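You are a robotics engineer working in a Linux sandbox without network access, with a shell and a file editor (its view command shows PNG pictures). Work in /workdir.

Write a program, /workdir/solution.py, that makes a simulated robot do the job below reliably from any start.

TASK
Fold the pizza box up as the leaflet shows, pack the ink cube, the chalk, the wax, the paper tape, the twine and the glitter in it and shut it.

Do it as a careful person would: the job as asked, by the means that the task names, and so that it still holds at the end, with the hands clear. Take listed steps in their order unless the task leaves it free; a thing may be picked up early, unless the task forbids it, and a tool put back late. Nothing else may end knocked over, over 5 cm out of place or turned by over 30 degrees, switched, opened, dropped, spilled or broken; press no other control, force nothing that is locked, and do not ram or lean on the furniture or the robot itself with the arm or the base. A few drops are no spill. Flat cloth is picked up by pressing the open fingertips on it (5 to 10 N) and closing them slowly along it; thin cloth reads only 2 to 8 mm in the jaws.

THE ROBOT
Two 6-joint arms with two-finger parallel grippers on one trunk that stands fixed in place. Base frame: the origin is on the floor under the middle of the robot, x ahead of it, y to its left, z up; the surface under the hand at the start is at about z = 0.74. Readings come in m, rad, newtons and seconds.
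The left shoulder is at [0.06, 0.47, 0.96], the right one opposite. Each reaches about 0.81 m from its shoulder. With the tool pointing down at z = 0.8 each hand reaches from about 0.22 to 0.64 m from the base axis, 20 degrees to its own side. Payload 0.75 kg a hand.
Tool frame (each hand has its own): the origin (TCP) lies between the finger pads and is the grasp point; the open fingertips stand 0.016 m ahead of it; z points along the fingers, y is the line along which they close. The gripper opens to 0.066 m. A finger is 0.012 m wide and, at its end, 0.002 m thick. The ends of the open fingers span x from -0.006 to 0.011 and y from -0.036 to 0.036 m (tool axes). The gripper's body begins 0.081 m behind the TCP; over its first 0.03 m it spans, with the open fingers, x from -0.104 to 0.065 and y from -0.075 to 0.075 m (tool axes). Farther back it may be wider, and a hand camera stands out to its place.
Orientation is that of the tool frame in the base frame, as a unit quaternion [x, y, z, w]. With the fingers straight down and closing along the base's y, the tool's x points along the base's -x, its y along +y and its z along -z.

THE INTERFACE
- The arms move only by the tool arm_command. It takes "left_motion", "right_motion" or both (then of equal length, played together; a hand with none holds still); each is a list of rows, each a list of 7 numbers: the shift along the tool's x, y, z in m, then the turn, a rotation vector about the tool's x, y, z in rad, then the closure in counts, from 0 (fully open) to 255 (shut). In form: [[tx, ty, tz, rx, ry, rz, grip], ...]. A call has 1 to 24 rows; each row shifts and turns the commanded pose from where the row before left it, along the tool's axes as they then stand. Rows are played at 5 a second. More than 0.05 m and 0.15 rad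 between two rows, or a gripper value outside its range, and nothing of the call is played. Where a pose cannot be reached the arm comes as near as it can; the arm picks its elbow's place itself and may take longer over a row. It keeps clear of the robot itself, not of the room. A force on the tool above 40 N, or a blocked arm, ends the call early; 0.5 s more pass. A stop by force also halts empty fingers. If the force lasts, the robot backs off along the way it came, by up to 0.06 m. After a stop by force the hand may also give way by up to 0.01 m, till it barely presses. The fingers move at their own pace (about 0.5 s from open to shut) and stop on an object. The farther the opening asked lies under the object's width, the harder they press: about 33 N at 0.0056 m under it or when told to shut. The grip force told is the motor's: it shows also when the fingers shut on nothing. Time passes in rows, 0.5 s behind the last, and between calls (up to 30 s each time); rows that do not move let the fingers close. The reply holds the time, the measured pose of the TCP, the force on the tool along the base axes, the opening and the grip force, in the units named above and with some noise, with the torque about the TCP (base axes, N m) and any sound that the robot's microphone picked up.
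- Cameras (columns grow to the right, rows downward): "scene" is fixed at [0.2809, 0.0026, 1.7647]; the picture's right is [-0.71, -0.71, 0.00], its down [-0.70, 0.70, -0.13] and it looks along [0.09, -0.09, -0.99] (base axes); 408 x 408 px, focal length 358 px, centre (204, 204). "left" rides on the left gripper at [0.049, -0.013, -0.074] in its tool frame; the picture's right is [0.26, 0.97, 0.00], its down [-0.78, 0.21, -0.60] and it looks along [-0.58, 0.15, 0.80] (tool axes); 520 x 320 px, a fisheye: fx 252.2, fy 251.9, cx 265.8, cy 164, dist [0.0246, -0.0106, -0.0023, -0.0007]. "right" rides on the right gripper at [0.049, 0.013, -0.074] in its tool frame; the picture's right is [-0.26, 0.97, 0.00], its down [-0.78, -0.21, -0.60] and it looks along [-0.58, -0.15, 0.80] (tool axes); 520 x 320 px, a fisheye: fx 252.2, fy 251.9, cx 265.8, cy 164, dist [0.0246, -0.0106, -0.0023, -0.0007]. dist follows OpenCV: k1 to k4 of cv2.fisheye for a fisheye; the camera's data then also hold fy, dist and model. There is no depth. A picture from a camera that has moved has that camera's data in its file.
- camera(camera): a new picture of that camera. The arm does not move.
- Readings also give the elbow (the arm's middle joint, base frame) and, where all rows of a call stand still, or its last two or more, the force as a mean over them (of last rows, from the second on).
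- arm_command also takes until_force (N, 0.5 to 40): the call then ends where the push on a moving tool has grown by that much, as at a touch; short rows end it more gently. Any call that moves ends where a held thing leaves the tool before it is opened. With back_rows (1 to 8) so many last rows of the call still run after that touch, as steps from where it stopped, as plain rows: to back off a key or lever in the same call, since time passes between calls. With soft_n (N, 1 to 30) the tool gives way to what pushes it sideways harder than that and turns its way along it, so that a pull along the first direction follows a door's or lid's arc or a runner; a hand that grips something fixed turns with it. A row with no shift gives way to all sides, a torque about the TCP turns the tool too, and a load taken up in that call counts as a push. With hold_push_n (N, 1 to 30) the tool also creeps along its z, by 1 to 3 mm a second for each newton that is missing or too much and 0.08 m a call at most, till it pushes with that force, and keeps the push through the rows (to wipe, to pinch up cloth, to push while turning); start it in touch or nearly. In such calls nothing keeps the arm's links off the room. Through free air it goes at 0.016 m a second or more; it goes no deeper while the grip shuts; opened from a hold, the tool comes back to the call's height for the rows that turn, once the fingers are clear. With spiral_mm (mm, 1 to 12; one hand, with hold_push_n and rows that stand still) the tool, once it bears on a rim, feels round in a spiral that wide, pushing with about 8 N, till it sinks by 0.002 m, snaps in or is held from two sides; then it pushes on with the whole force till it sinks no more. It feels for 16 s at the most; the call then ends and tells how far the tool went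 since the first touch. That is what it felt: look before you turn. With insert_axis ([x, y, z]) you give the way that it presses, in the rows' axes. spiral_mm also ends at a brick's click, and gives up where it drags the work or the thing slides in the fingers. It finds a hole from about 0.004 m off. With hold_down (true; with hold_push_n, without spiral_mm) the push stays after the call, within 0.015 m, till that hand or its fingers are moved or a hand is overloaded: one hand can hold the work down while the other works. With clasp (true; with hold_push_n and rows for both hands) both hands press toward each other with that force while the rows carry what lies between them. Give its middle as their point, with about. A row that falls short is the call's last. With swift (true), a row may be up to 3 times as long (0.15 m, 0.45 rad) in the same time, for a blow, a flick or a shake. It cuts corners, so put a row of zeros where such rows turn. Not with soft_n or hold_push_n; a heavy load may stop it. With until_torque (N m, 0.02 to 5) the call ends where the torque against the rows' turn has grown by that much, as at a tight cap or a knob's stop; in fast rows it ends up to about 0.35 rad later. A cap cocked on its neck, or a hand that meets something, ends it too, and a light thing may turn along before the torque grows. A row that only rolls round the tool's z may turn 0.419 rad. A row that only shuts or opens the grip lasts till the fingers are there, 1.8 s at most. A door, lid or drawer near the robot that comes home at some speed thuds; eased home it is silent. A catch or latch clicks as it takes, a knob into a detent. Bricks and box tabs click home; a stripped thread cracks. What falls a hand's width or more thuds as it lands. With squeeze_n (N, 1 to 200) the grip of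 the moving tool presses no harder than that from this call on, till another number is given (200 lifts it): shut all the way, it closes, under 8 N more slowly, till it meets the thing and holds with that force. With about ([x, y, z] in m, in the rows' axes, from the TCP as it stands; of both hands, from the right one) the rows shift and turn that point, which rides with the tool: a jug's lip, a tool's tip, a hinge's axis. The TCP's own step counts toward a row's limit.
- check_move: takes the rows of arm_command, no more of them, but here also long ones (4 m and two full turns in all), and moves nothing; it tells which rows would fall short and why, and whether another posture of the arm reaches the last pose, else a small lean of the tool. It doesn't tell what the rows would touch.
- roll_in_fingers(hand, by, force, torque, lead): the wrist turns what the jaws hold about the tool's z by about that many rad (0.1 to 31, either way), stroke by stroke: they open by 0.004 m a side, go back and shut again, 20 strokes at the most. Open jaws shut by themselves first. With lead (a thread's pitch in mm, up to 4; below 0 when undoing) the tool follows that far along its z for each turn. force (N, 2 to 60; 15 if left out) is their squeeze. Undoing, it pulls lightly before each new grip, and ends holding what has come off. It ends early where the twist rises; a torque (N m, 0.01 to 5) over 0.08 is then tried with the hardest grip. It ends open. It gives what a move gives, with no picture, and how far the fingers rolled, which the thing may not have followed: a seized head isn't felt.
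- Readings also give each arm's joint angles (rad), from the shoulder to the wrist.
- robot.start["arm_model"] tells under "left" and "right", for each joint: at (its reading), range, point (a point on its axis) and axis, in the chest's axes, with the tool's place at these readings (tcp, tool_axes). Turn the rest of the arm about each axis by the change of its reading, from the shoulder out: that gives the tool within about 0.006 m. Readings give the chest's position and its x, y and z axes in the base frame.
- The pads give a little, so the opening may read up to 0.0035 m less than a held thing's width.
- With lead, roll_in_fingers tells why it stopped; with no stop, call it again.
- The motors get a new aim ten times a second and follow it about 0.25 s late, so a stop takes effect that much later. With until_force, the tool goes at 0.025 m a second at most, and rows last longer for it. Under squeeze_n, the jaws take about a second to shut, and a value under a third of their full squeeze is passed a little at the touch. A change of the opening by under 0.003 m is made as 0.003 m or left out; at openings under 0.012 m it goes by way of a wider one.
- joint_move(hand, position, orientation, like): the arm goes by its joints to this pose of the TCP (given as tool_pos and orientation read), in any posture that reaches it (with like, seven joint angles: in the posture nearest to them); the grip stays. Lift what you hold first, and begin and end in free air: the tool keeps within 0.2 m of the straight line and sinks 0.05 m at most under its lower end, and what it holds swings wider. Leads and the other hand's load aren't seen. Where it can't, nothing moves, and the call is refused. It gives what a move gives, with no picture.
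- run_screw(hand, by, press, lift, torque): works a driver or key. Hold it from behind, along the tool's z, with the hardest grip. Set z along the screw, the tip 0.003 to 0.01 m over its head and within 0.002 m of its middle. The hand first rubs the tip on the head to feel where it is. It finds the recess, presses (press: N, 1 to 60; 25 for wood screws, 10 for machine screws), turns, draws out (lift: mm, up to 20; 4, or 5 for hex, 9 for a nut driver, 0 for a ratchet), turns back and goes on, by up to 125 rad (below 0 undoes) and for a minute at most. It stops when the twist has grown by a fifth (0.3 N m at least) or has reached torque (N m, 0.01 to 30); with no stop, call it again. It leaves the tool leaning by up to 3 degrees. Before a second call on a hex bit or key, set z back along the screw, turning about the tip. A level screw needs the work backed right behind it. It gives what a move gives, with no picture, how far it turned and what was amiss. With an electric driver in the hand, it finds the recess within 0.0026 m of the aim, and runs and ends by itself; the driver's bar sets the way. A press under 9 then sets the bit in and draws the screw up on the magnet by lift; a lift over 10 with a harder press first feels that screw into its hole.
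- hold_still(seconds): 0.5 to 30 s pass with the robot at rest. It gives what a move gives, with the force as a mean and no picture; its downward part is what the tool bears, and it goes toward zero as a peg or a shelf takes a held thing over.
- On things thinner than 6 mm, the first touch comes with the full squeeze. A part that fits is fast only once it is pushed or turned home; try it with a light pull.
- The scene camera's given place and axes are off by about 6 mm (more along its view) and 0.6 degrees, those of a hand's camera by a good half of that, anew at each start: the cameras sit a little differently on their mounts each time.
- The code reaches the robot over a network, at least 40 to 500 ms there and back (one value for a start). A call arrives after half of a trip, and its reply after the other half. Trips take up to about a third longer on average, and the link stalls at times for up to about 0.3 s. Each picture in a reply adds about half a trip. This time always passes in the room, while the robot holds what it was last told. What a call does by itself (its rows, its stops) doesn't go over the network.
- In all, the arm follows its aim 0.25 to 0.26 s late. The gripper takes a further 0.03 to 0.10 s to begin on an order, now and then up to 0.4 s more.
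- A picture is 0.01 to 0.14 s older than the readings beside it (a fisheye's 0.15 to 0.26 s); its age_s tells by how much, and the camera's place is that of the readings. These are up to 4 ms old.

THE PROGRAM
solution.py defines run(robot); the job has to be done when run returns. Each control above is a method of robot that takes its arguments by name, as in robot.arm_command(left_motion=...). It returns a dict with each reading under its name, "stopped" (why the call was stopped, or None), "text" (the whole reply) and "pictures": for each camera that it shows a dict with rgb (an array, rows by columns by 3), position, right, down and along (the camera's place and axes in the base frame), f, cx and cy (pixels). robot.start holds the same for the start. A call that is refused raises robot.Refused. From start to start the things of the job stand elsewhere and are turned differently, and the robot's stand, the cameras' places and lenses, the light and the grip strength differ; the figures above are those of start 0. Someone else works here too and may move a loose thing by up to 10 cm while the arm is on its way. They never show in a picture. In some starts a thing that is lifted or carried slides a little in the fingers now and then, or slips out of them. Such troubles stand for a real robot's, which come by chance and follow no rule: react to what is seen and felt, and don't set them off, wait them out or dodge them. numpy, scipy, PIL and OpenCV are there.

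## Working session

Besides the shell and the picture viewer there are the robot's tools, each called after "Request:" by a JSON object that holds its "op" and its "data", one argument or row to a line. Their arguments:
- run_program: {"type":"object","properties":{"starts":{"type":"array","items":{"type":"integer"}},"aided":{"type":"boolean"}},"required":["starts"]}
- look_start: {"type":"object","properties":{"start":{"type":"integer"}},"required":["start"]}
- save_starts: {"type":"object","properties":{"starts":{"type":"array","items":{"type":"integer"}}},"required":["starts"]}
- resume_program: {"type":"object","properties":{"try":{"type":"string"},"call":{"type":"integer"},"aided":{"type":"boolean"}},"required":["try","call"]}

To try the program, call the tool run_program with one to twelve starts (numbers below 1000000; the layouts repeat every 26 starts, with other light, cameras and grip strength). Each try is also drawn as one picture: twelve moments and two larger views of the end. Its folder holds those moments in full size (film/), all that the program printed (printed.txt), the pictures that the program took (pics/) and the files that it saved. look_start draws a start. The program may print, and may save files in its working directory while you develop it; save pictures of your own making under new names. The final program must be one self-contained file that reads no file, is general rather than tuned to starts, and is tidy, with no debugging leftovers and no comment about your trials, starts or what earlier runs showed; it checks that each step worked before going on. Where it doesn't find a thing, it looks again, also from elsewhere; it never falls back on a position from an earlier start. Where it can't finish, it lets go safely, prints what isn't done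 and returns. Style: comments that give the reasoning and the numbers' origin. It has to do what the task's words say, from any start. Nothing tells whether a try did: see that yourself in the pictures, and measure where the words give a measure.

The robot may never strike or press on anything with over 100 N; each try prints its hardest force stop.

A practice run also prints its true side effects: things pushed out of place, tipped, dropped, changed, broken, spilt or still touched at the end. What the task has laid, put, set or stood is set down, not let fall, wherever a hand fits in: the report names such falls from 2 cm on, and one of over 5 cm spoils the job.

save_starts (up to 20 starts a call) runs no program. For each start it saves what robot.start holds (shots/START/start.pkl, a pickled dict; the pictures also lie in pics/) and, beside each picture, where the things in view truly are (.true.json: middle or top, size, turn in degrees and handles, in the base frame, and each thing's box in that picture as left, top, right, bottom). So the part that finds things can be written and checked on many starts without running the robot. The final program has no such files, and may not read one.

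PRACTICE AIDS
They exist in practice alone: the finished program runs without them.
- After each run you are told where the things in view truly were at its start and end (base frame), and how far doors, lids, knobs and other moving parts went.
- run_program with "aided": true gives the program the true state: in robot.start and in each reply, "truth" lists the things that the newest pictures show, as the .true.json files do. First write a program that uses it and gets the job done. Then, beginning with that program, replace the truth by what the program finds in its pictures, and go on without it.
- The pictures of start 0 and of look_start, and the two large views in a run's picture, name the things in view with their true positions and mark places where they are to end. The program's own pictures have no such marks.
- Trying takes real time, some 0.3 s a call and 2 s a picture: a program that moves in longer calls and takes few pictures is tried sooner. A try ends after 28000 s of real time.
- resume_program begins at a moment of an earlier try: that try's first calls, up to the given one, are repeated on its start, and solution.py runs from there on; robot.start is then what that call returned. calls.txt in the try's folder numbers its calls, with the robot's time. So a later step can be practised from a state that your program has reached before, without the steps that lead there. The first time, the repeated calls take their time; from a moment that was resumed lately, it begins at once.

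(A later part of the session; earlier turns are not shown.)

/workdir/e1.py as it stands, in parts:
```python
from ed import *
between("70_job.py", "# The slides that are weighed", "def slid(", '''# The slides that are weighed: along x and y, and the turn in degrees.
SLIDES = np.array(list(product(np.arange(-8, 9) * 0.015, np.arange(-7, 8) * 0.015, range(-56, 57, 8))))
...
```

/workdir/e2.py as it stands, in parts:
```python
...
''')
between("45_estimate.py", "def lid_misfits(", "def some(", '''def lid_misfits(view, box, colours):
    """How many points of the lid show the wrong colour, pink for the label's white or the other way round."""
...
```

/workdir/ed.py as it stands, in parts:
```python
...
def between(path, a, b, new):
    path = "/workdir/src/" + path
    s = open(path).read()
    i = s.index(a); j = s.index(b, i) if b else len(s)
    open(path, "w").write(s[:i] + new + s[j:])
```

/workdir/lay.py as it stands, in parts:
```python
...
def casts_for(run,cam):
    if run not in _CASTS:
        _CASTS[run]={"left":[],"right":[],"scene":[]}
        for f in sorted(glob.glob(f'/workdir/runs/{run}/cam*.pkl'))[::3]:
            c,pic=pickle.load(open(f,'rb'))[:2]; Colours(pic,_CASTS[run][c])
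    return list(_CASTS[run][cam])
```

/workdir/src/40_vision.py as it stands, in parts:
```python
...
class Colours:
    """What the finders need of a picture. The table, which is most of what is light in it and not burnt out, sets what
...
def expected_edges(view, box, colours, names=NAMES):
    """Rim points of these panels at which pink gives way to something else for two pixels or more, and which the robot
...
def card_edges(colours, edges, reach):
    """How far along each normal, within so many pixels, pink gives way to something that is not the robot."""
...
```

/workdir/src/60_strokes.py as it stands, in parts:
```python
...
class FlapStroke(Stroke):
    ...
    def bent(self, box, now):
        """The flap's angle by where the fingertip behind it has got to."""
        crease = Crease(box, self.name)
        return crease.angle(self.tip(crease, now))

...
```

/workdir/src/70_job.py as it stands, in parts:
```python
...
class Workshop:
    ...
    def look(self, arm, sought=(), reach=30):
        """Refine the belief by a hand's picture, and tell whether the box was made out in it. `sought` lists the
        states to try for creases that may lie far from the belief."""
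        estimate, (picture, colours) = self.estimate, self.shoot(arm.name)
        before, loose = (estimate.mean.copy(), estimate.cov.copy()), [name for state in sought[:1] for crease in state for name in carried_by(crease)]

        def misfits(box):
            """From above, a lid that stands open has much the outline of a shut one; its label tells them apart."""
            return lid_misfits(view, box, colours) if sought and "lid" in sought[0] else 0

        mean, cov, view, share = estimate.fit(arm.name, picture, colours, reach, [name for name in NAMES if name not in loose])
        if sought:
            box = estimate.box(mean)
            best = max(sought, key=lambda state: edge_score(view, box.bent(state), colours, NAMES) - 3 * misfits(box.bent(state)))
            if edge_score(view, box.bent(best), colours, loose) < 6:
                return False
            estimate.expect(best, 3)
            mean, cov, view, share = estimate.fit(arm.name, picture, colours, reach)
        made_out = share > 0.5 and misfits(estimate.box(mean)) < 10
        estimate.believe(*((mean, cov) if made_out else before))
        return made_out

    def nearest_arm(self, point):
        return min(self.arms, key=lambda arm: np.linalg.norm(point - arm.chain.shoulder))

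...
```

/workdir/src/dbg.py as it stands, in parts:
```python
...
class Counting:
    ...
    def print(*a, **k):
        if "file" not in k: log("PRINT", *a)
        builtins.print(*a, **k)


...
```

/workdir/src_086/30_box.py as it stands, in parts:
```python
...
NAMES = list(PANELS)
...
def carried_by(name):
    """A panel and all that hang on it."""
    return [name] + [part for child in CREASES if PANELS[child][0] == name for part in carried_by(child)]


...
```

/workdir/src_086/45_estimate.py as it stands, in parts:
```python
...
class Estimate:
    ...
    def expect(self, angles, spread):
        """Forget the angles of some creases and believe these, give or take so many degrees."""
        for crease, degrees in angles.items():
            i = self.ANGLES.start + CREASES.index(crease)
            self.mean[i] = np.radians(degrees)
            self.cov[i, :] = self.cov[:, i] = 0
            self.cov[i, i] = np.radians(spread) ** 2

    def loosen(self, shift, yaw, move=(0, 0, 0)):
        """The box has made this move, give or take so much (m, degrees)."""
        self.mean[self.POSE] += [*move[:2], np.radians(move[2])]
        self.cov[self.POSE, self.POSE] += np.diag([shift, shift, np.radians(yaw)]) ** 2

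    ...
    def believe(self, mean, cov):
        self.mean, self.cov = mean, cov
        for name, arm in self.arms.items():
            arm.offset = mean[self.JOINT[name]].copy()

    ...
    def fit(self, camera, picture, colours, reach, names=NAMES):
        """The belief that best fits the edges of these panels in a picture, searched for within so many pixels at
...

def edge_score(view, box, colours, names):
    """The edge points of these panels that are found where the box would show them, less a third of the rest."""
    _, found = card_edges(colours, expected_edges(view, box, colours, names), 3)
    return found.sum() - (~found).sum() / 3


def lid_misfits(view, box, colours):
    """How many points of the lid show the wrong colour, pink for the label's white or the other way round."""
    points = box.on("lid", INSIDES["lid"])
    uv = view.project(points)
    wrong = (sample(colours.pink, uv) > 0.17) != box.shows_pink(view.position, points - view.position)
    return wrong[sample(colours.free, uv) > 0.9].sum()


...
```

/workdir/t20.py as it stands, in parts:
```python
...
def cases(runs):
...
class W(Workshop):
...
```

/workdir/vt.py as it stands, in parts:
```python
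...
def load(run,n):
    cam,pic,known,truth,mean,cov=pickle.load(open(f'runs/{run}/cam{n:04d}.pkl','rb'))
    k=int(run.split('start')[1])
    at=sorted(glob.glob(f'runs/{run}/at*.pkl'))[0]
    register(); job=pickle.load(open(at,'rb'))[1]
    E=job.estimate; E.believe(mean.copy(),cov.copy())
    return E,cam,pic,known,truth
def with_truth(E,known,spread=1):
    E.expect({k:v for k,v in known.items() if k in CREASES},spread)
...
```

```bash
cd /workdir; export OMP_NUM_THREADS=1 OPENBLAS_NUM_THREADS=1; python3 - <<'E'
from ed import *
between("70_job.py","        before, loose = (estimate.mean","    def nearest_arm(",'''        before = estimate.mean.copy(), estimate.cov.copy()
        loose = [name for state in sought[:1] for crease in state for name in carried_by(crease)]

        def misfits(box):
            """From above, a lid that stands open has much the outline of a shut one; its label tells them apart."""
            return lid_misfits(view, box, colours) if sought and "lid" in sought[0] else 0

        def merit(box, pixels):
            return edge_score(view, box, colours, NAMES, pixels) - 3 * misfits(box)

        mean, cov, view, share = estimate.fit(arm.name, picture, colours, reach, [name for name in NAMES if name not in loose])
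        rough, fits = estimate.box(mean), []
        # Without the loose panels the box's own place may be rough, so the states are weighed strictly and leniently.
        for best in {max(range(len(sought)), key=lambda i: merit(rough.bent(sought[i]), pixels)) for pixels in (3, 12) if sought}:
            estimate.expect(sought[best], 3)
            fits.append(estimate.fit(arm.name, picture, colours, reach))
        if sought:
            mean, cov, view, share = max(fits, key=lambda fit: edge_score(fit[2], estimate.box(fit[0]), colours, NAMES, 3))
        box = estimate.box(mean)
        made_out = share > 0.5 and misfits(box) < 10 and (not sought or edge_score(view, box, colours, loose, 3) >= 6)
        estimate.believe(*((mean, cov) if made_out else before))
        return made_out

''')
between("45_estimate.py","def edge_score(","def lid_misfits(",'''def edge_score(view, box, colours, names, pixels):
    """The edge points of these panels that are found near where the box would show them, less a third of the rest."""
    _, found = card_edges(colours, expected_edges(view, box, colours, names), pixels)
    return found.sum() - (~found).sum() / 3


''')
E
python3 t20.py 0 '086_*' > f_a.txt 2>&1 & python3 t20.py 1 '086_*' > f_b.txt 2>&1; wait; cat f_a.txt f_b.txt
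```

```text
086_start0 353 S False {'w+': (96, 7)} pos 1.1
086_start1 112 S False {'s-': (28, 3)} pos 5.2
086_start1 123 S False {'s-': (28, 6)} pos 5.5
086_start1 128 S True {'s-': (28, 17)} pos 4.8
086_start1 286 S True {'front': (0, 3), 'top': (16, 6), 'inner': (0, 3)} pos 2.2
086_start12 357 S True {'front': (0, 2), 'top': (18, 12), 'inner': (1, 3)} pos 7.0
086_start19 53 L True {'s+': (24, 13)} pos 9.3
086_start19 186 S False {'fe-': (-23, -9)} pos 8.0
086_start2 399 S False {'w+': (96, 7)} pos 2.6
086_start2 444 L True {'flap': (6, 15)} pos 0.6
086_start23 415 S False {'w+': (97, 29)} pos 2.9
086_start3 435 S True {'flap': (0, 28)} pos 3.7
086_start7 104 S True {'s+': (31, 25)} pos 7.2
S 58 of 64 err 50/90/max [ 0.4  4.6 27.9]
L 18 of 18 err 50/90/max [ 3.4  8.3 10.5]
086_start0 212 S True {'front': (51, 47), 'top': (18, 26), 'inner': (2, -2)} pos 3.5
086_start1 110 S False {'s-': (28, 3)} pos 5.2
086_start1 115 S True {'s-': (28, 17)} pos 4.4
086_start1 125 S False {'s-': (28, 6)} pos 5.5
086_start1 136 S False {'s-': (28, 21)} pos 2.3
086_start12 272 S True {'front': (0, 8), 'top': (17, -1), 'inner': (0, 2)} pos 8.3
086_start15 581 S True {'back': (87, 87), 'lid': (96, 90), 'flap': (83, 88)} pos 2.1
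086_start19 60 S True {'s+': (27, 15)} pos 7.7
086_start23 230 S True {'front': (50, 45), 'top': (21, 29), 'inner': (1, 2)} pos 1.4
086_start3 376 S False {'w+': (97, 7)} pos 0.9
S 61 of 65 err 50/90/max [ 0.7  4.8 17.6]
L 17 of 17 err 50/90/max [2.  5.4 8.4]
```

```bash
cd /workdir; export OMP_NUM_THREADS=1 OPENBLAS_NUM_THREADS=1; python3 - <<'E'
from ed import *
between("70_job.py","        def merit(box, pixels):","        estimate.believe(*((mean, cov) if made_out",'''        mean, cov, view, share = estimate.fit(arm.name, picture, colours, reach, [name for name in NAMES if name not in loose])
        if sought:
            box = estimate.box(mean)
            estimate.expect(max(sought, key=lambda state: edge_score(view, box.bent(state), colours, NAMES) - 3 * misfits(box.bent(state))), 3)
            mean, cov, view, share = estimate.fit(arm.name, picture, colours, reach)
        box = estimate.box(mean)
        made_out = share > 0.5 and misfits(box) < 10 and (not sought or edge_score(view, box, colours, loose) >= 6)
''')
between("45_estimate.py","def edge_score(","def lid_misfits(",'''def edge_score(view, box, colours, names):
    """The edge points of these panels that are found where the box would show them, less a third of the rest."""
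    _, found = card_edges(colours, expected_edges(view, box, colours, names), 3)
    return found.sum() - (~found).sum() / 3


''')
E
cat > t28.py <<'E'
import t20
from t20 import *
ims=[]
for a in sys.argv[1:]:
    run,n=a.split(':'); n=int(n); t20.run=run='086_start'+run
    s=[c[2] for c in cases([run]) if c[1]==n][0]
    for loose in (0,0.006):
        E,cam,pic,known,truth=load(run,n); E.loosen(loose,loose*500); w=W(E,pic); w.wide=True
        C=Colours(pic,casts_for(run,cam)); k=list(s[0])[0]; names=carried_by(k)
        m,c,v,share=E.fit(cam,pic,C,30,[x for x in NAMES if x not in names]); b=E.box(m)
        sc=[round(edge_score(v,b.bent(x),C,NAMES)-edge_score(v,b.bent({k:known[k]}),C,NAMES)) for x in s[::2]]
        ok=w.look(E.arms[cam],s); b2=E.box()
        print(a,loose,ok,round(known[k]),round(b2.angles[k]),'own',round(edge_score(v,b.bent({k:known[k]}),C,names)),'err',((b.origin[:2]-known['box'][:2])*1000).round(),sc[:14])
    with_truth(E,known); m,c,v,share=E.fit(cam,pic,C,30); e=expected_edges(v,E.box(m),C); sh,f=card_edges(C,e,3)
    im=pic['rgb'][...,::-1].copy(); im[C.free==0,0]=120
    for u,ok in zip(e.uv,f): cv2.circle(im,tuple(np.round(u).astype(int)),1,(0,200,0) if ok else (255,0,0),-1)
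    ims.append(im[::-1,::-1])
while len(ims)%3: ims.append(ims[0]*0)
cv2.imwrite('v/a.png',np.vstack([np.hstack(ims[i:i+3]) for i in range(0,len(ims),3)]))
E
python3 t28.py 1:110 1:112 1:115 0:353 2:399 23:415
```

```text
1:110 0 False 28 3 own -17 err [1. 5.] [4, 5, 5, -1, 0, 3, 1, 1, -28, -34, -38, -28, -30, -35]
1:110 0.006 False 28 3 own -16 err [1. 4.] [5, 5, 5, 6, 1, 5, 1, -1, -4, -36, -41, -33, -28, -34]
1:112 0 False 28 3 own -18 err [1. 5.] [7, 10, 12, 14, 6, 6, 2, 6, -39, -28, -35, -27, -27, -29]
1:112 0.006 True 28 23 own -18 err [0. 6.] [7, 10, 14, 13, 6, 5, 2, 5, -40, -27, -35, -26, -27, -29]
1:115 0 False 28 3 own -15 err [1. 5.] [-5, 0, -11, -1, -2, 1, -2, -1, 3, 4, 6, 6, -12, -11]
1:115 0.006 True 28 9 own -11 err [0. 4.] [-8, 6, 8, 0, -4, 0, -6, -5, -1, 0, 2, 2, -16, -15]
0:353 0 False 96 7 own 1 err [-3.  1.] [-10, -10, -10, -10, -10, -10, -10, -10, -9, -9, -8, -7, -7, -10]
0:353 0.006 False 96 7 own 1 err [-3.  1.] [-10, -10, -10, -10, -10, -10, -10, -10, -9, -9, -8, -7, -7, -10]
2:399 0 False 96 7 own 2 err [ 1. -1.] [-12, -13, -12, -12, -12, -12, -12, -11, -11, -11, -9, -9, 1, -14]
2:399 0.006 False 96 7 own 2 err [ 1. -1.] [-12, -13, -12, -12, -12, -12, -12, -11, -11, -11, -9, -9, 1, -14]
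23:415 0 False 97 29 own 10 err [ 2. -3.] [-17, -17, -17, -17, -17, -17, -17, -17, -16, -16, -15, -14, -5, -17]
23:415 0.006 True 97 98 own 10 err [ 2. -3.] [-14, -14, -14, -15, -15, -15, -14, -14, -14, -13, -12, -11, -1, -15]
```

View /workdir/v/a.png

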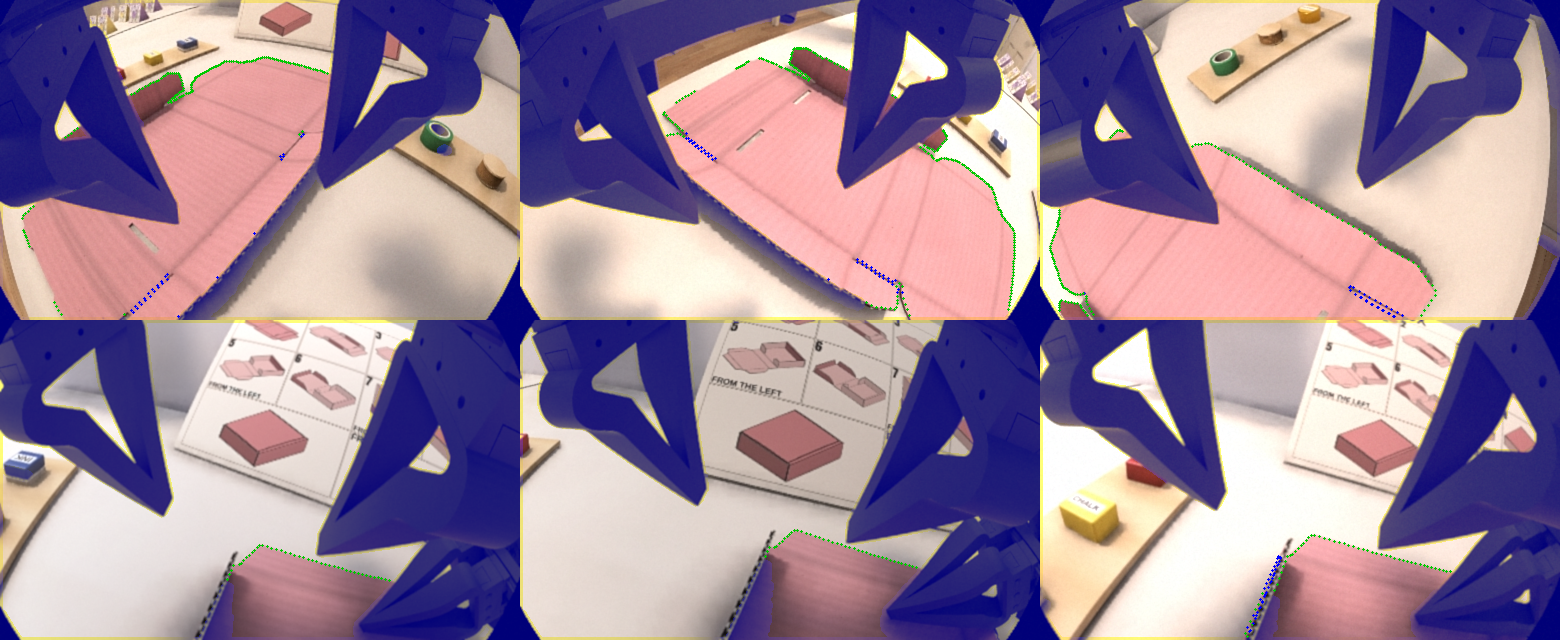

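```bash
cd /workdir; wc -l src/*.py; cat src/40_vision.py
```

```text
    87 src/10_geom.py
   171 src/20_arm.py
   134 src/25_hull.py
   190 src/30_box.py
   146 src/40_vision.py
   166 src/42_top.py
   162 src/45_estimate.py
   109 src/50_hands.py
   357 src/60_strokes.py
   427 src/70_job.py
   299 src/80_fold.py
   190 src/85_pack.py
    85 src/90_run.py
   207 src/dbg.py
  2730 total


# ---------------------------------------------------------------- pictures

class View:
    """A camera's lens, place and axes (columns: right, down, along)."""

    def __init__(self, picture, position=None, axes=None):
        self.picture = picture
        self.position = np.array(picture["position"]) if position is None else position
        self.axes = np.array([picture[k] for k in ("right", "down", "along")]).T if axes is None else axes

    def project(self, points):
        c, d = self.picture, (points - self.position) @ self.axes
        x, y, z = d[..., 0], d[..., 1], d[..., 2]
        if c.get("model") != "fisheye":
            return np.stack([c["cx"] + c["f"] * x / z, c["cy"] + c["f"] * y / z], -1)
        r = np.hypot(x, y) + 1e-12
        t = np.arctan2(r, z)
        t2, k = np.minimum(t * t, 2.5), c["dist"]
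        scale = t * (1 + t2 * (k[0] + t2 * (k[1] + t2 * (k[2] + t2 * k[3])))) / r
        return np.stack([c["cx"] + c["f"] * scale * x, c["cy"] + c["fy"] * scale * y], -1)

    def moved(self, x):
        """The view shifted by x[:3] and turned about itself by x[3:] (base axes)."""
        return View(self.picture, self.position + x[:3], turn(x[3:]) @ self.axes)


def sample(image, uv):
    """The image between its pixels; 0 outside it."""
    uv = uv.astype(np.float32)
    if uv.ndim == 2:
        return sample(image, uv[:, None])[:, 0]
    return cv2.remap(image, uv[..., 0], uv[..., 1], cv2.INTER_LINEAR)


def disc(radius):
    return cv2.getStructuringElement(cv2.MORPH_ELLIPSE, (2 * radius + 1, 2 * radius + 1))


class Colours:
    """What the finders need of a picture. The table, which is most of what is light in it and not burnt out, sets what
    counts as grey. `casts` gathers that over one camera's pictures, since a board may fill a single one."""

    def __init__(self, picture, casts):
        rgb = cv2.GaussianBlur(picture["rgb"].astype(np.float32), (0, 0), 0.7) + 4
        self.light = rgb.mean(-1)
        white = np.percentile(self.light, 90)
        cast = rgb / rgb[..., 1:2]
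        plain = (self.light > 0.5 * white) & (cast[..., 0] * cast[..., 2] < 1.25) & (rgb.max(-1) < 253)
        if plain.any():
            casts.append(np.median(cast[plain], 0))
        self.rgb = np.float32(rgb / (np.median(casts, 0) if casts else 1))
        burnt = rgb > 255
        self.rgb = np.where(burnt, np.maximum(self.rgb, self.rgb[..., 1:2]), self.rgb)
        red, green, blue = self.rgb.transpose(2, 0, 1)
        # Pink card has more red and blue than green; table and wood do not. The ratio holds in light and shade, the
        # difference keeps a blurred edge in its place. The card reads 0.35, but only half of that with its red burnt out.
        pink = np.log(red * blue / green ** 2)
        self.pink = np.where(burnt[..., 0] & ~burnt[..., 1], np.maximum(pink, np.minimum(2 * pink, 0.35)), pink)
        self.chroma = red + blue - 2 * green
        self.warm = np.log(red / blue)
        # The robot is dark and has no colour; the flutes in a cut edge are so too, but narrower.
        robot = np.uint8((self.light < 0.4 * white) & (np.ptp(self.rgb, axis=-1) < 22))
        robot = cv2.morphologyEx(robot, cv2.MORPH_OPEN, disc(3))
        self.free = np.float32(1 - cv2.dilate(robot, disc(3), borderValue=1))


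Edges = namedtuple("Edges", "points panels uv normal")


def expected_edges(view, box, colours, names=NAMES):
    """Rim points of these panels at which pink gives way to something else for two pixels or more, and which the robot
    does not hide: point of the blank, panel, pixel, and the normal that leads away from the pink."""
    pick = np.flatnonzero(np.isin(RIM_PANEL, [NAMES.index(name) for name in names]))
    places = box.place(RIM_POINTS[pick], RIM_PANEL[pick])
    seen = sample(colours.free, view.project(places)) > 0.9
    pick, places = pick[seen], places[seen]
    ways = box.place(RIM_POINTS[pick] + RIM_WAYS[pick] * MM, RIM_PANEL[pick]) - places
    rays = places - view.position
    across = np.cross(rays, ways)
    across *= np.linalg.norm(rays, axis=1)[:, None] / np.linalg.norm(across, axis=1)[:, None] / view.picture["f"]
    across[box.shows_pink(view.position, rays + 0.3 * across)] *= -1
    for pixels in (-0.3, 0.3, -2, 2):
        keep = box.shows_pink(view.position, rays + pixels * across) == (pixels < 0)
        pick, rays, ways, across = pick[keep], rays[keep], ways[keep], across[keep]
    uv, ahead, aside = (view.project(view.position + rays + step) for step in (0, ways, across))
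    normal = (ahead - uv)[:, ::-1] * [1, -1]
    normal *= (np.sign((normal * (aside - uv)).sum(1)) / np.linalg.norm(normal, axis=1))[:, None]
    return Edges(RIM_POINTS[pick], RIM_PANEL[pick], uv, normal)


def best_peak(score, slope, steps):
    """Per row, the step of the best-scored peak of the slope, refined by a parabola; and whether there is one."""
    score = score.copy()
    score[:, 1:-1] *= (slope[:, 1:-1] >= slope[:, :-2]) & (slope[:, 1:-1] >= slope[:, 2:])
    score[:, [0, -1]] = 0
    rows, j = np.arange(len(score)), np.clip(score.argmax(1), 1, len(steps) - 2)
    a, b, c = slope[rows, j - 1], slope[rows, j], slope[rows, j + 1]
    return steps[j] + 0.5 * np.clip(0.5 * (a - c) / (a - 2 * b + c - 1e-6), -1, 1), score[rows, j] > 0


def card_edges(colours, edges, reach):
    """How far along each normal, within so many pixels, pink gives way to something that is not the robot."""
    if not len(edges.uv):
        return np.zeros(0), np.zeros(0, bool)
    steps = np.arange(-reach - 2.5, reach + 2.51, 0.5)
    line = edges.uv[:, None] + steps[None, :, None] * edges.normal[:, None]
    chroma, pink, free = (sample(m, line) for m in (colours.chroma, colours.pink, colours.free))
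    slope = chroma[:, 3:-7] - chroma[:, 7:-3]
    beyond = np.minimum(pink[:, 8:-2], pink[:, 10:])
    good = (pink[:, :-10] > 0.22) & (beyond < 0.55 * pink[:, :-10]) & (slope > 6) & (free[:, 5:-5] > 0.9)
    return best_peak(good * slope / (1 + (steps[5:-5] / reach) ** 2), slope, steps[5:-5])


def _finger_rim():
    """Points and directions on the outline of the open fingers' last 2 cm as their camera sees it (tool frame)."""
    a, b = np.array([8.7, 33, 16]), np.array([-1.7, 33, 16])
    points, ways = [], []
    for p, q, count in ((a + [2.35, 13.9, -20], a, 8), (a, b, 6), (b, b + [-6.95, 1.83, -20], 8)):
        for s in np.linspace(0.18, 0.82, count):
            points += [(p + (q - p) * s) * MM * [1, side, 1] for side in (1, -1)]
            ways += [unit(q - p) * [side, 1, side] for side in (1, -1)]
    return np.array(points), np.array(ways)


FINGER_POINTS, FINGER_WAYS = _finger_rim()


def finger_edges(colours, view, reach):
    """Where the dark fingers end in a view that is given in the tool frame: pixel, normal, found."""
    uv = view.project(FINGER_POINTS)
    way = view.project(FINGER_POINTS + FINGER_WAYS * MM) - uv
    normal = np.c_[-way[:, 1], way[:, 0]] / np.linalg.norm(way, axis=1)[:, None]
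    steps = np.arange(-reach - 2, reach + 2.01, 0.5)
    light = sample(colours.light, uv[:, None] + steps[None, :, None] * normal[:, None])
    slope = light[:, 6:-2] - light[:, 2:-6]
    shift, found = best_peak(slope * (slope > 15) * (light[:, :-8] < 80), slope, steps[4:-4])
    return uv + shift[:, None] * normal, normal, found


def mount(side):
    """Place and axes of a hand's camera in the tool frame, as the robot's description gives them."""
    along = unit([-0.5765, side * 0.1523, 0.8028])
    down = unit(np.cross(along, [side * 0.2554, 0.9668, 0.0]))
    return np.array([48.5, -side * 12.8, -74.0]) * MM, np.array([np.cross(down, along), down, along]).T
```

```bash
cd /workdir; cat src/45_estimate.py; cat t28.py; cat t20.py
```

```text
# ---------------------------------------------------------------- the estimate

class Estimate:
    """One Gaussian belief about all that is not known exactly: each arm's joint offsets, each camera's error, the
    pose of the box and its crease angles. Every picture refines all of it by the edges of the card."""

    JOINT = {"left": slice(0, 6), "right": slice(6, 12)}
    CAMERA = {"left": slice(12, 18), "right": slice(18, 24), "scene": slice(24, 30)}
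    POSE = slice(30, 33)                 # x, y, yaw
    ANGLES = slice(33, 33 + len(CREASES))

    def __init__(self, arms):
        self.arms = arms
        self.mean = np.zeros(self.ANGLES.stop)
        self.mean[self.POSE] = 0.35, 0, 0
        # The spreads of joints and cameras follow the robot's description.
        joints, hand_camera = [0.015] * 3 + [0.04] * 3, [0.0035] * 3 + [0.005] * 3
        self.cov = np.diag(np.array(2 * joints + 2 * hand_camera + [0.008] * 3 + [0.011] * 3
                                    + [0.1, 0.1, 0.5] + [0.005] * len(CREASES)) ** 2)

    def box(self, mean=None):
        mean = self.mean if mean is None else mean
        x, y, yaw = mean[self.POSE]
        return Box(np.array([x, y, TABLE_Z + CARD / 2]), turn(UP * yaw), dict(zip(CREASES, np.degrees(mean[self.ANGLES]))))

    def expect(self, angles, spread):
        """Forget the angles of some creases and believe these, give or take so many degrees."""
        for crease, degrees in angles.items():
            i = self.ANGLES.start + CREASES.index(crease)
            self.mean[i] = np.radians(degrees)
            self.cov[i, :] = self.cov[:, i] = 0
            self.cov[i, i] = np.radians(spread) ** 2

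    def loosen(self, shift, yaw, move=(0, 0, 0)):
        """The box has made this move, give or take so much (m, degrees)."""
        self.mean[self.POSE] += [*move[:2], np.radians(move[2])]
        self.cov[self.POSE, self.POSE] += np.diag([shift, shift, np.radians(yaw)]) ** 2

    def unsettle(self, creases, degrees):
        """These creases may have turned by about so much."""
        for crease in creases:
            i = self.ANGLES.start + CREASES.index(crease)
            self.cov[i, i] += np.radians(degrees) ** 2

    def drift(self, arm):
        """The joints' offsets change a little with the posture."""
        part = self.JOINT[arm.name]
        self.cov[part, part] += np.eye(6) * 0.001 ** 2

    def view(self, camera, picture, mean=None, q=None):
        """The camera as it truly lay; for a hand's camera q are the joint readings (else found from the picture)."""
        mean = self.mean if mean is None else mean
        error = mean[self.CAMERA[camera]]
        if camera == "scene":
            return View(picture).moved(error)
        arm = self.arms[camera]
        q = self.joints_at(camera, picture) if q is None else q
        position, axes = mount(arm.side)
        p, R, _, _ = arm.chain.links(q + mean[self.JOINT[camera]], position + error[:3])
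        return View(picture, p, R @ turn(error[3:]) @ axes)

    def joints_at(self, camera, picture):
        arm, given = self.arms[camera], View(picture)
        position, axes = mount(arm.side)
        tool = Rotation.from_matrix(given.axes @ axes.T).as_matrix()
        return arm.chain.solve(given.position + tool @ (TIP - position), tool)[0]

    def believe(self, mean, cov):
        self.mean, self.cov = mean, cov
        for name, arm in self.arms.items():
            arm.offset = mean[self.JOINT[name]].copy()

    def see_fingers(self, camera, picture, colours):
        """Refine a hand camera's place on its mount by where it shows the wide open fingers."""
        part, mean = self.CAMERA[camera], self.mean.copy()
        position, axes = mount(self.arms[camera].side)

        def view(error):
            return View(picture, position + error[:3], turn(error[3:]) @ axes)

        def residual(error):
            return ((view(error).project(FINGER_POINTS) - target) * normal).sum(1)[found]

        for reach in (24, 14, 8, 5, 3):
            target, normal, found = finger_edges(colours, view(mean[part]), reach)
            for _ in range(3):
                r = residual(mean[part])
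                J = np.zeros((len(r), len(mean)))
                J[:, part] = np.transpose([residual(mean[part] + 1e-5 * e) - r for e in np.eye(6)]) / 1e-5
                mean, cov = gauss_newton(self.mean, self.cov, mean, r, J, max(0.6, reach / 5))
        if (np.abs(r) < 1).sum() > 0.6 * len(found):
            self.believe(mean, cov)

    def fit(self, camera, picture, colours, reach, names=NAMES):
        """The belief that best fits the edges of these panels in a picture, searched for within so many pixels at
        first: mean, covariance, the view, and the share of the expected edge points that were found."""
        size = len(self.mean)
        q = None if camera == "scene" else self.joints_at(camera, picture)
        # Six more unknowns hold for this picture alone: play in the joints moves the camera a little.
        play = np.repeat([0.0005, 0.002], 3) * (0.2 if camera == "scene" else 1.0)
        prior, prior_cov = np.r_[self.mean, np.zeros(6)], np.diag(np.r_[np.zeros(size), play ** 2])
        prior_cov[:size, :size] = self.cov
        mean, cov, nudges = prior, prior_cov, np.eye(size + 6) * 1e-5
        of_view = np.r_[self.CAMERA[camera], self.JOINT.get(camera, slice(0, 0)), size:size + 6]

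        def view(m):
            return self.view(camera, picture, m, q).moved(m[size:])

        def residual(seen_from, places):
            return ((seen_from.project(places) - target) * normal).sum(1)

        for reach in np.round(np.geomspace(reach, 2.5, int(np.log(reach) * 2.2))):
            edges = expected_edges(view(mean), self.box(mean), colours, names)
            shift, found = card_edges(colours, edges, reach)
            if found.sum() < 12:
                return self.mean, self.cov, view(prior), 0.0
            points, panels, uv, normal = (part[found] for part in edges)
            target = uv + shift[found, None] * normal
            seen_from, places = view(mean), self.box(mean).place(points, panels)
            r, J = residual(seen_from, places), np.zeros((len(points), size + 6))
            for i in of_view:
                J[:, i] = (residual(view(mean + nudges[i]), places) - r) / 1e-5
            for i in range(self.POSE.start, size):
                J[:, i] = (residual(seen_from, self.box(mean + nudges[i]).place(points, panels)) - r) / 1e-5
            for _ in range(3):
                mean, cov = gauss_newton(prior, prior_cov, mean, r, J, max(0.6, reach / 5))
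                r = residual(view(mean), self.box(mean).place(points, panels))
        return mean[:size], cov[:size, :size], view(mean), (np.abs(r) < 1.5).sum() / len(found)


def gauss_newton(prior, prior_cov, mean, residual, J, noise):
    """One step toward the best fit. Far residuals count little; neighbours on an edge count as a third each."""
    weight = 1 / (1 + (residual / noise) ** 2) / noise ** 2 / 3
    information = np.linalg.inv(prior_cov)
    cov = np.linalg.inv(information + J.T @ (J * weight[:, None]))
    return mean - cov @ (J.T @ (weight * residual) + information @ (mean - prior)), (cov + cov.T) / 2


def edge_score(view, box, colours, names):
    """The edge points of these panels that are found where the box would show them, less a third of the rest."""
    _, found = card_edges(colours, expected_edges(view, box, colours, names), 3)
    return found.sum() - (~found).sum() / 3


def lid_misfits(view, box, colours):
    """How many points of the lid show the wrong colour, pink for the label's white or the other way round."""
    points = box.on("lid", INSIDES["lid"])
    uv = view.project(points)
    wrong = (sample(colours.pink, uv) > 0.17) != box.shows_pink(view.position, points - view.position)
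    return wrong[sample(colours.free, uv) > 0.9].sum()


def some(choices, count):
    """No more than so many of the choices, evenly picked."""
    return [choices[i] for i in np.unique(np.linspace(0, len(choices) - 1, count).astype(int))] if choices else []


def states(ranges):
    """All combinations of the angles that some creases may have."""
    return [dict(zip(ranges, angles)) for angles in product(*ranges.values())]
import t20
from t20 import *
ims=[]
for a in sys.argv[1:]:
    run,n=a.split(':'); n=int(n); t20.run=run='086_start'+run
    s=[c[2] for c in cases([run]) if c[1]==n][0]
    for loose in (0,0.006):
        E,cam,pic,known,truth=load(run,n); E.loosen(loose,loose*500); w=W(E,pic); w.wide=True
        C=Colours(pic,casts_for(run,cam)); k=list(s[0])[0]; names=carried_by(k)
        m,c,v,share=E.fit(cam,pic,C,30,[x for x in NAMES if x not in names]); b=E.box(m)
        sc=[round(edge_score(v,b.bent(x),C,NAMES)-edge_score(v,b.bent({k:known[k]}),C,NAMES)) for x in s[::2]]
        ok=w.look(E.arms[cam],s); b2=E.box()
        print(a,loose,ok,round(known[k]),round(b2.angles[k]),'own',round(edge_score(v,b.bent({k:known[k]}),C,names)),'err',((b.origin[:2]-known['box'][:2])*1000).round(),sc[:14])
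    with_truth(E,known); m,c,v,share=E.fit(cam,pic,C,30); e=expected_edges(v,E.box(m),C); sh,f=card_edges(C,e,3)
    im=pic['rgb'][...,::-1].copy(); im[C.free==0,0]=120
    for u,ok in zip(e.uv,f): cv2.circle(im,tuple(np.round(u).astype(int)),1,(0,200,0) if ok else (255,0,0),-1)
    ims.append(im[::-1,::-1])
while len(ims)%3: ims.append(ims[0]*0)
cv2.imwrite('v/a.png',np.vstack([np.hstack(ims[i:i+3]) for i in range(0,len(ims),3)]))
# replays the looks with sought states; usage: t20.py part runs...
from vt import *
import re,os
def cases(runs):
    for run in runs:
        lifted=None
        for l in open(f'runs/{run}/log.txt'):
            m=re.match(r"\[(\d+)\] plan (\S+( ear.)?) ",l)
            if m: name=m.group(2)
            if ' lifted ' in l: lifted=name; continue
            m=re.match(r"\[(\d+)\] look (.) (\[.*?\])? ?(True|False)",l)
            if 'WITHDRAW' in l: lifted=None
            if not m: continue
            n=int(m.group(1))
            if m.group(3):
                k=eval(m.group(3))
                if k==['back']: s=states({"back": range(0,70,2)})
                elif 'lid' in k: s=SHUT+UNSHUT
                elif 'front' in k:
                    kn=pickle.load(open(f'runs/{run}/cam{n:04d}.pkl','rb'))[2]
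                    s=ROLLED+UNROLLED if kn['front']>62 or kn['top']>40 else RAISED
                elif 'ear' in k[0]: s=states({k[0]:range(-10,130,5)}) if len(k)==1 else states({k[0]: range(-12, 110, 8), k[1]: range(60, 91, 6)})
                else: s=states({k[0]:range(0,130,4)})
                yield run,n,s,'S'
            elif lifted:
                yield run,n,(states({lifted:range(0,46,3)}) if lifted!='front' else states({'front':[2],'top':range(0,37,3)})),'L'
            lifted=None
class W(Workshop):
    def __init__(s,E,pic): s.estimate,s.pic=E,pic
    def shoot(s,cam):
        C=Colours(s.pic,casts_for(run,cam))
        if s.wide: s.estimate.see_fingers(cam,s.pic,C)
        return s.pic,C
if __name__=="__main__":
    part=int(sys.argv[1]); runs=[os.path.basename(r) for p in sys.argv[2:] for r in sorted(glob.glob('runs/'+p))]
    out=[]
    for i,(run,n,s,kind) in enumerate(cases(runs)):
        if i%2!=part: continue
        E,cam,pic,known,truth=load(run,n); w=W(E,pic); w.wide=True
        ok=w.look(E.arms[cam],s); b=E.box()
        e=max(abs(b.angles[k]-known[k]) for k in s[0]); pe=np.linalg.norm(b.origin[:2]-known['box'][:2])*1000
        out.append((kind,ok,e))
        if not ok or e>(5 if kind=='S' else 9): print(run,n,kind,ok,{short(k):(round(known[k]),round(b.angles[k])) for k in s[0]},'pos %.1f'%pe,flush=True)
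    for kind in 'SL':
        es=[e for k,ok,e in out if k==kind and ok]; print(kind,len(es),'of',sum(k==kind for k,_,_ in out),'err 50/90/max',np.percentile(es,[50,90,100]))
```

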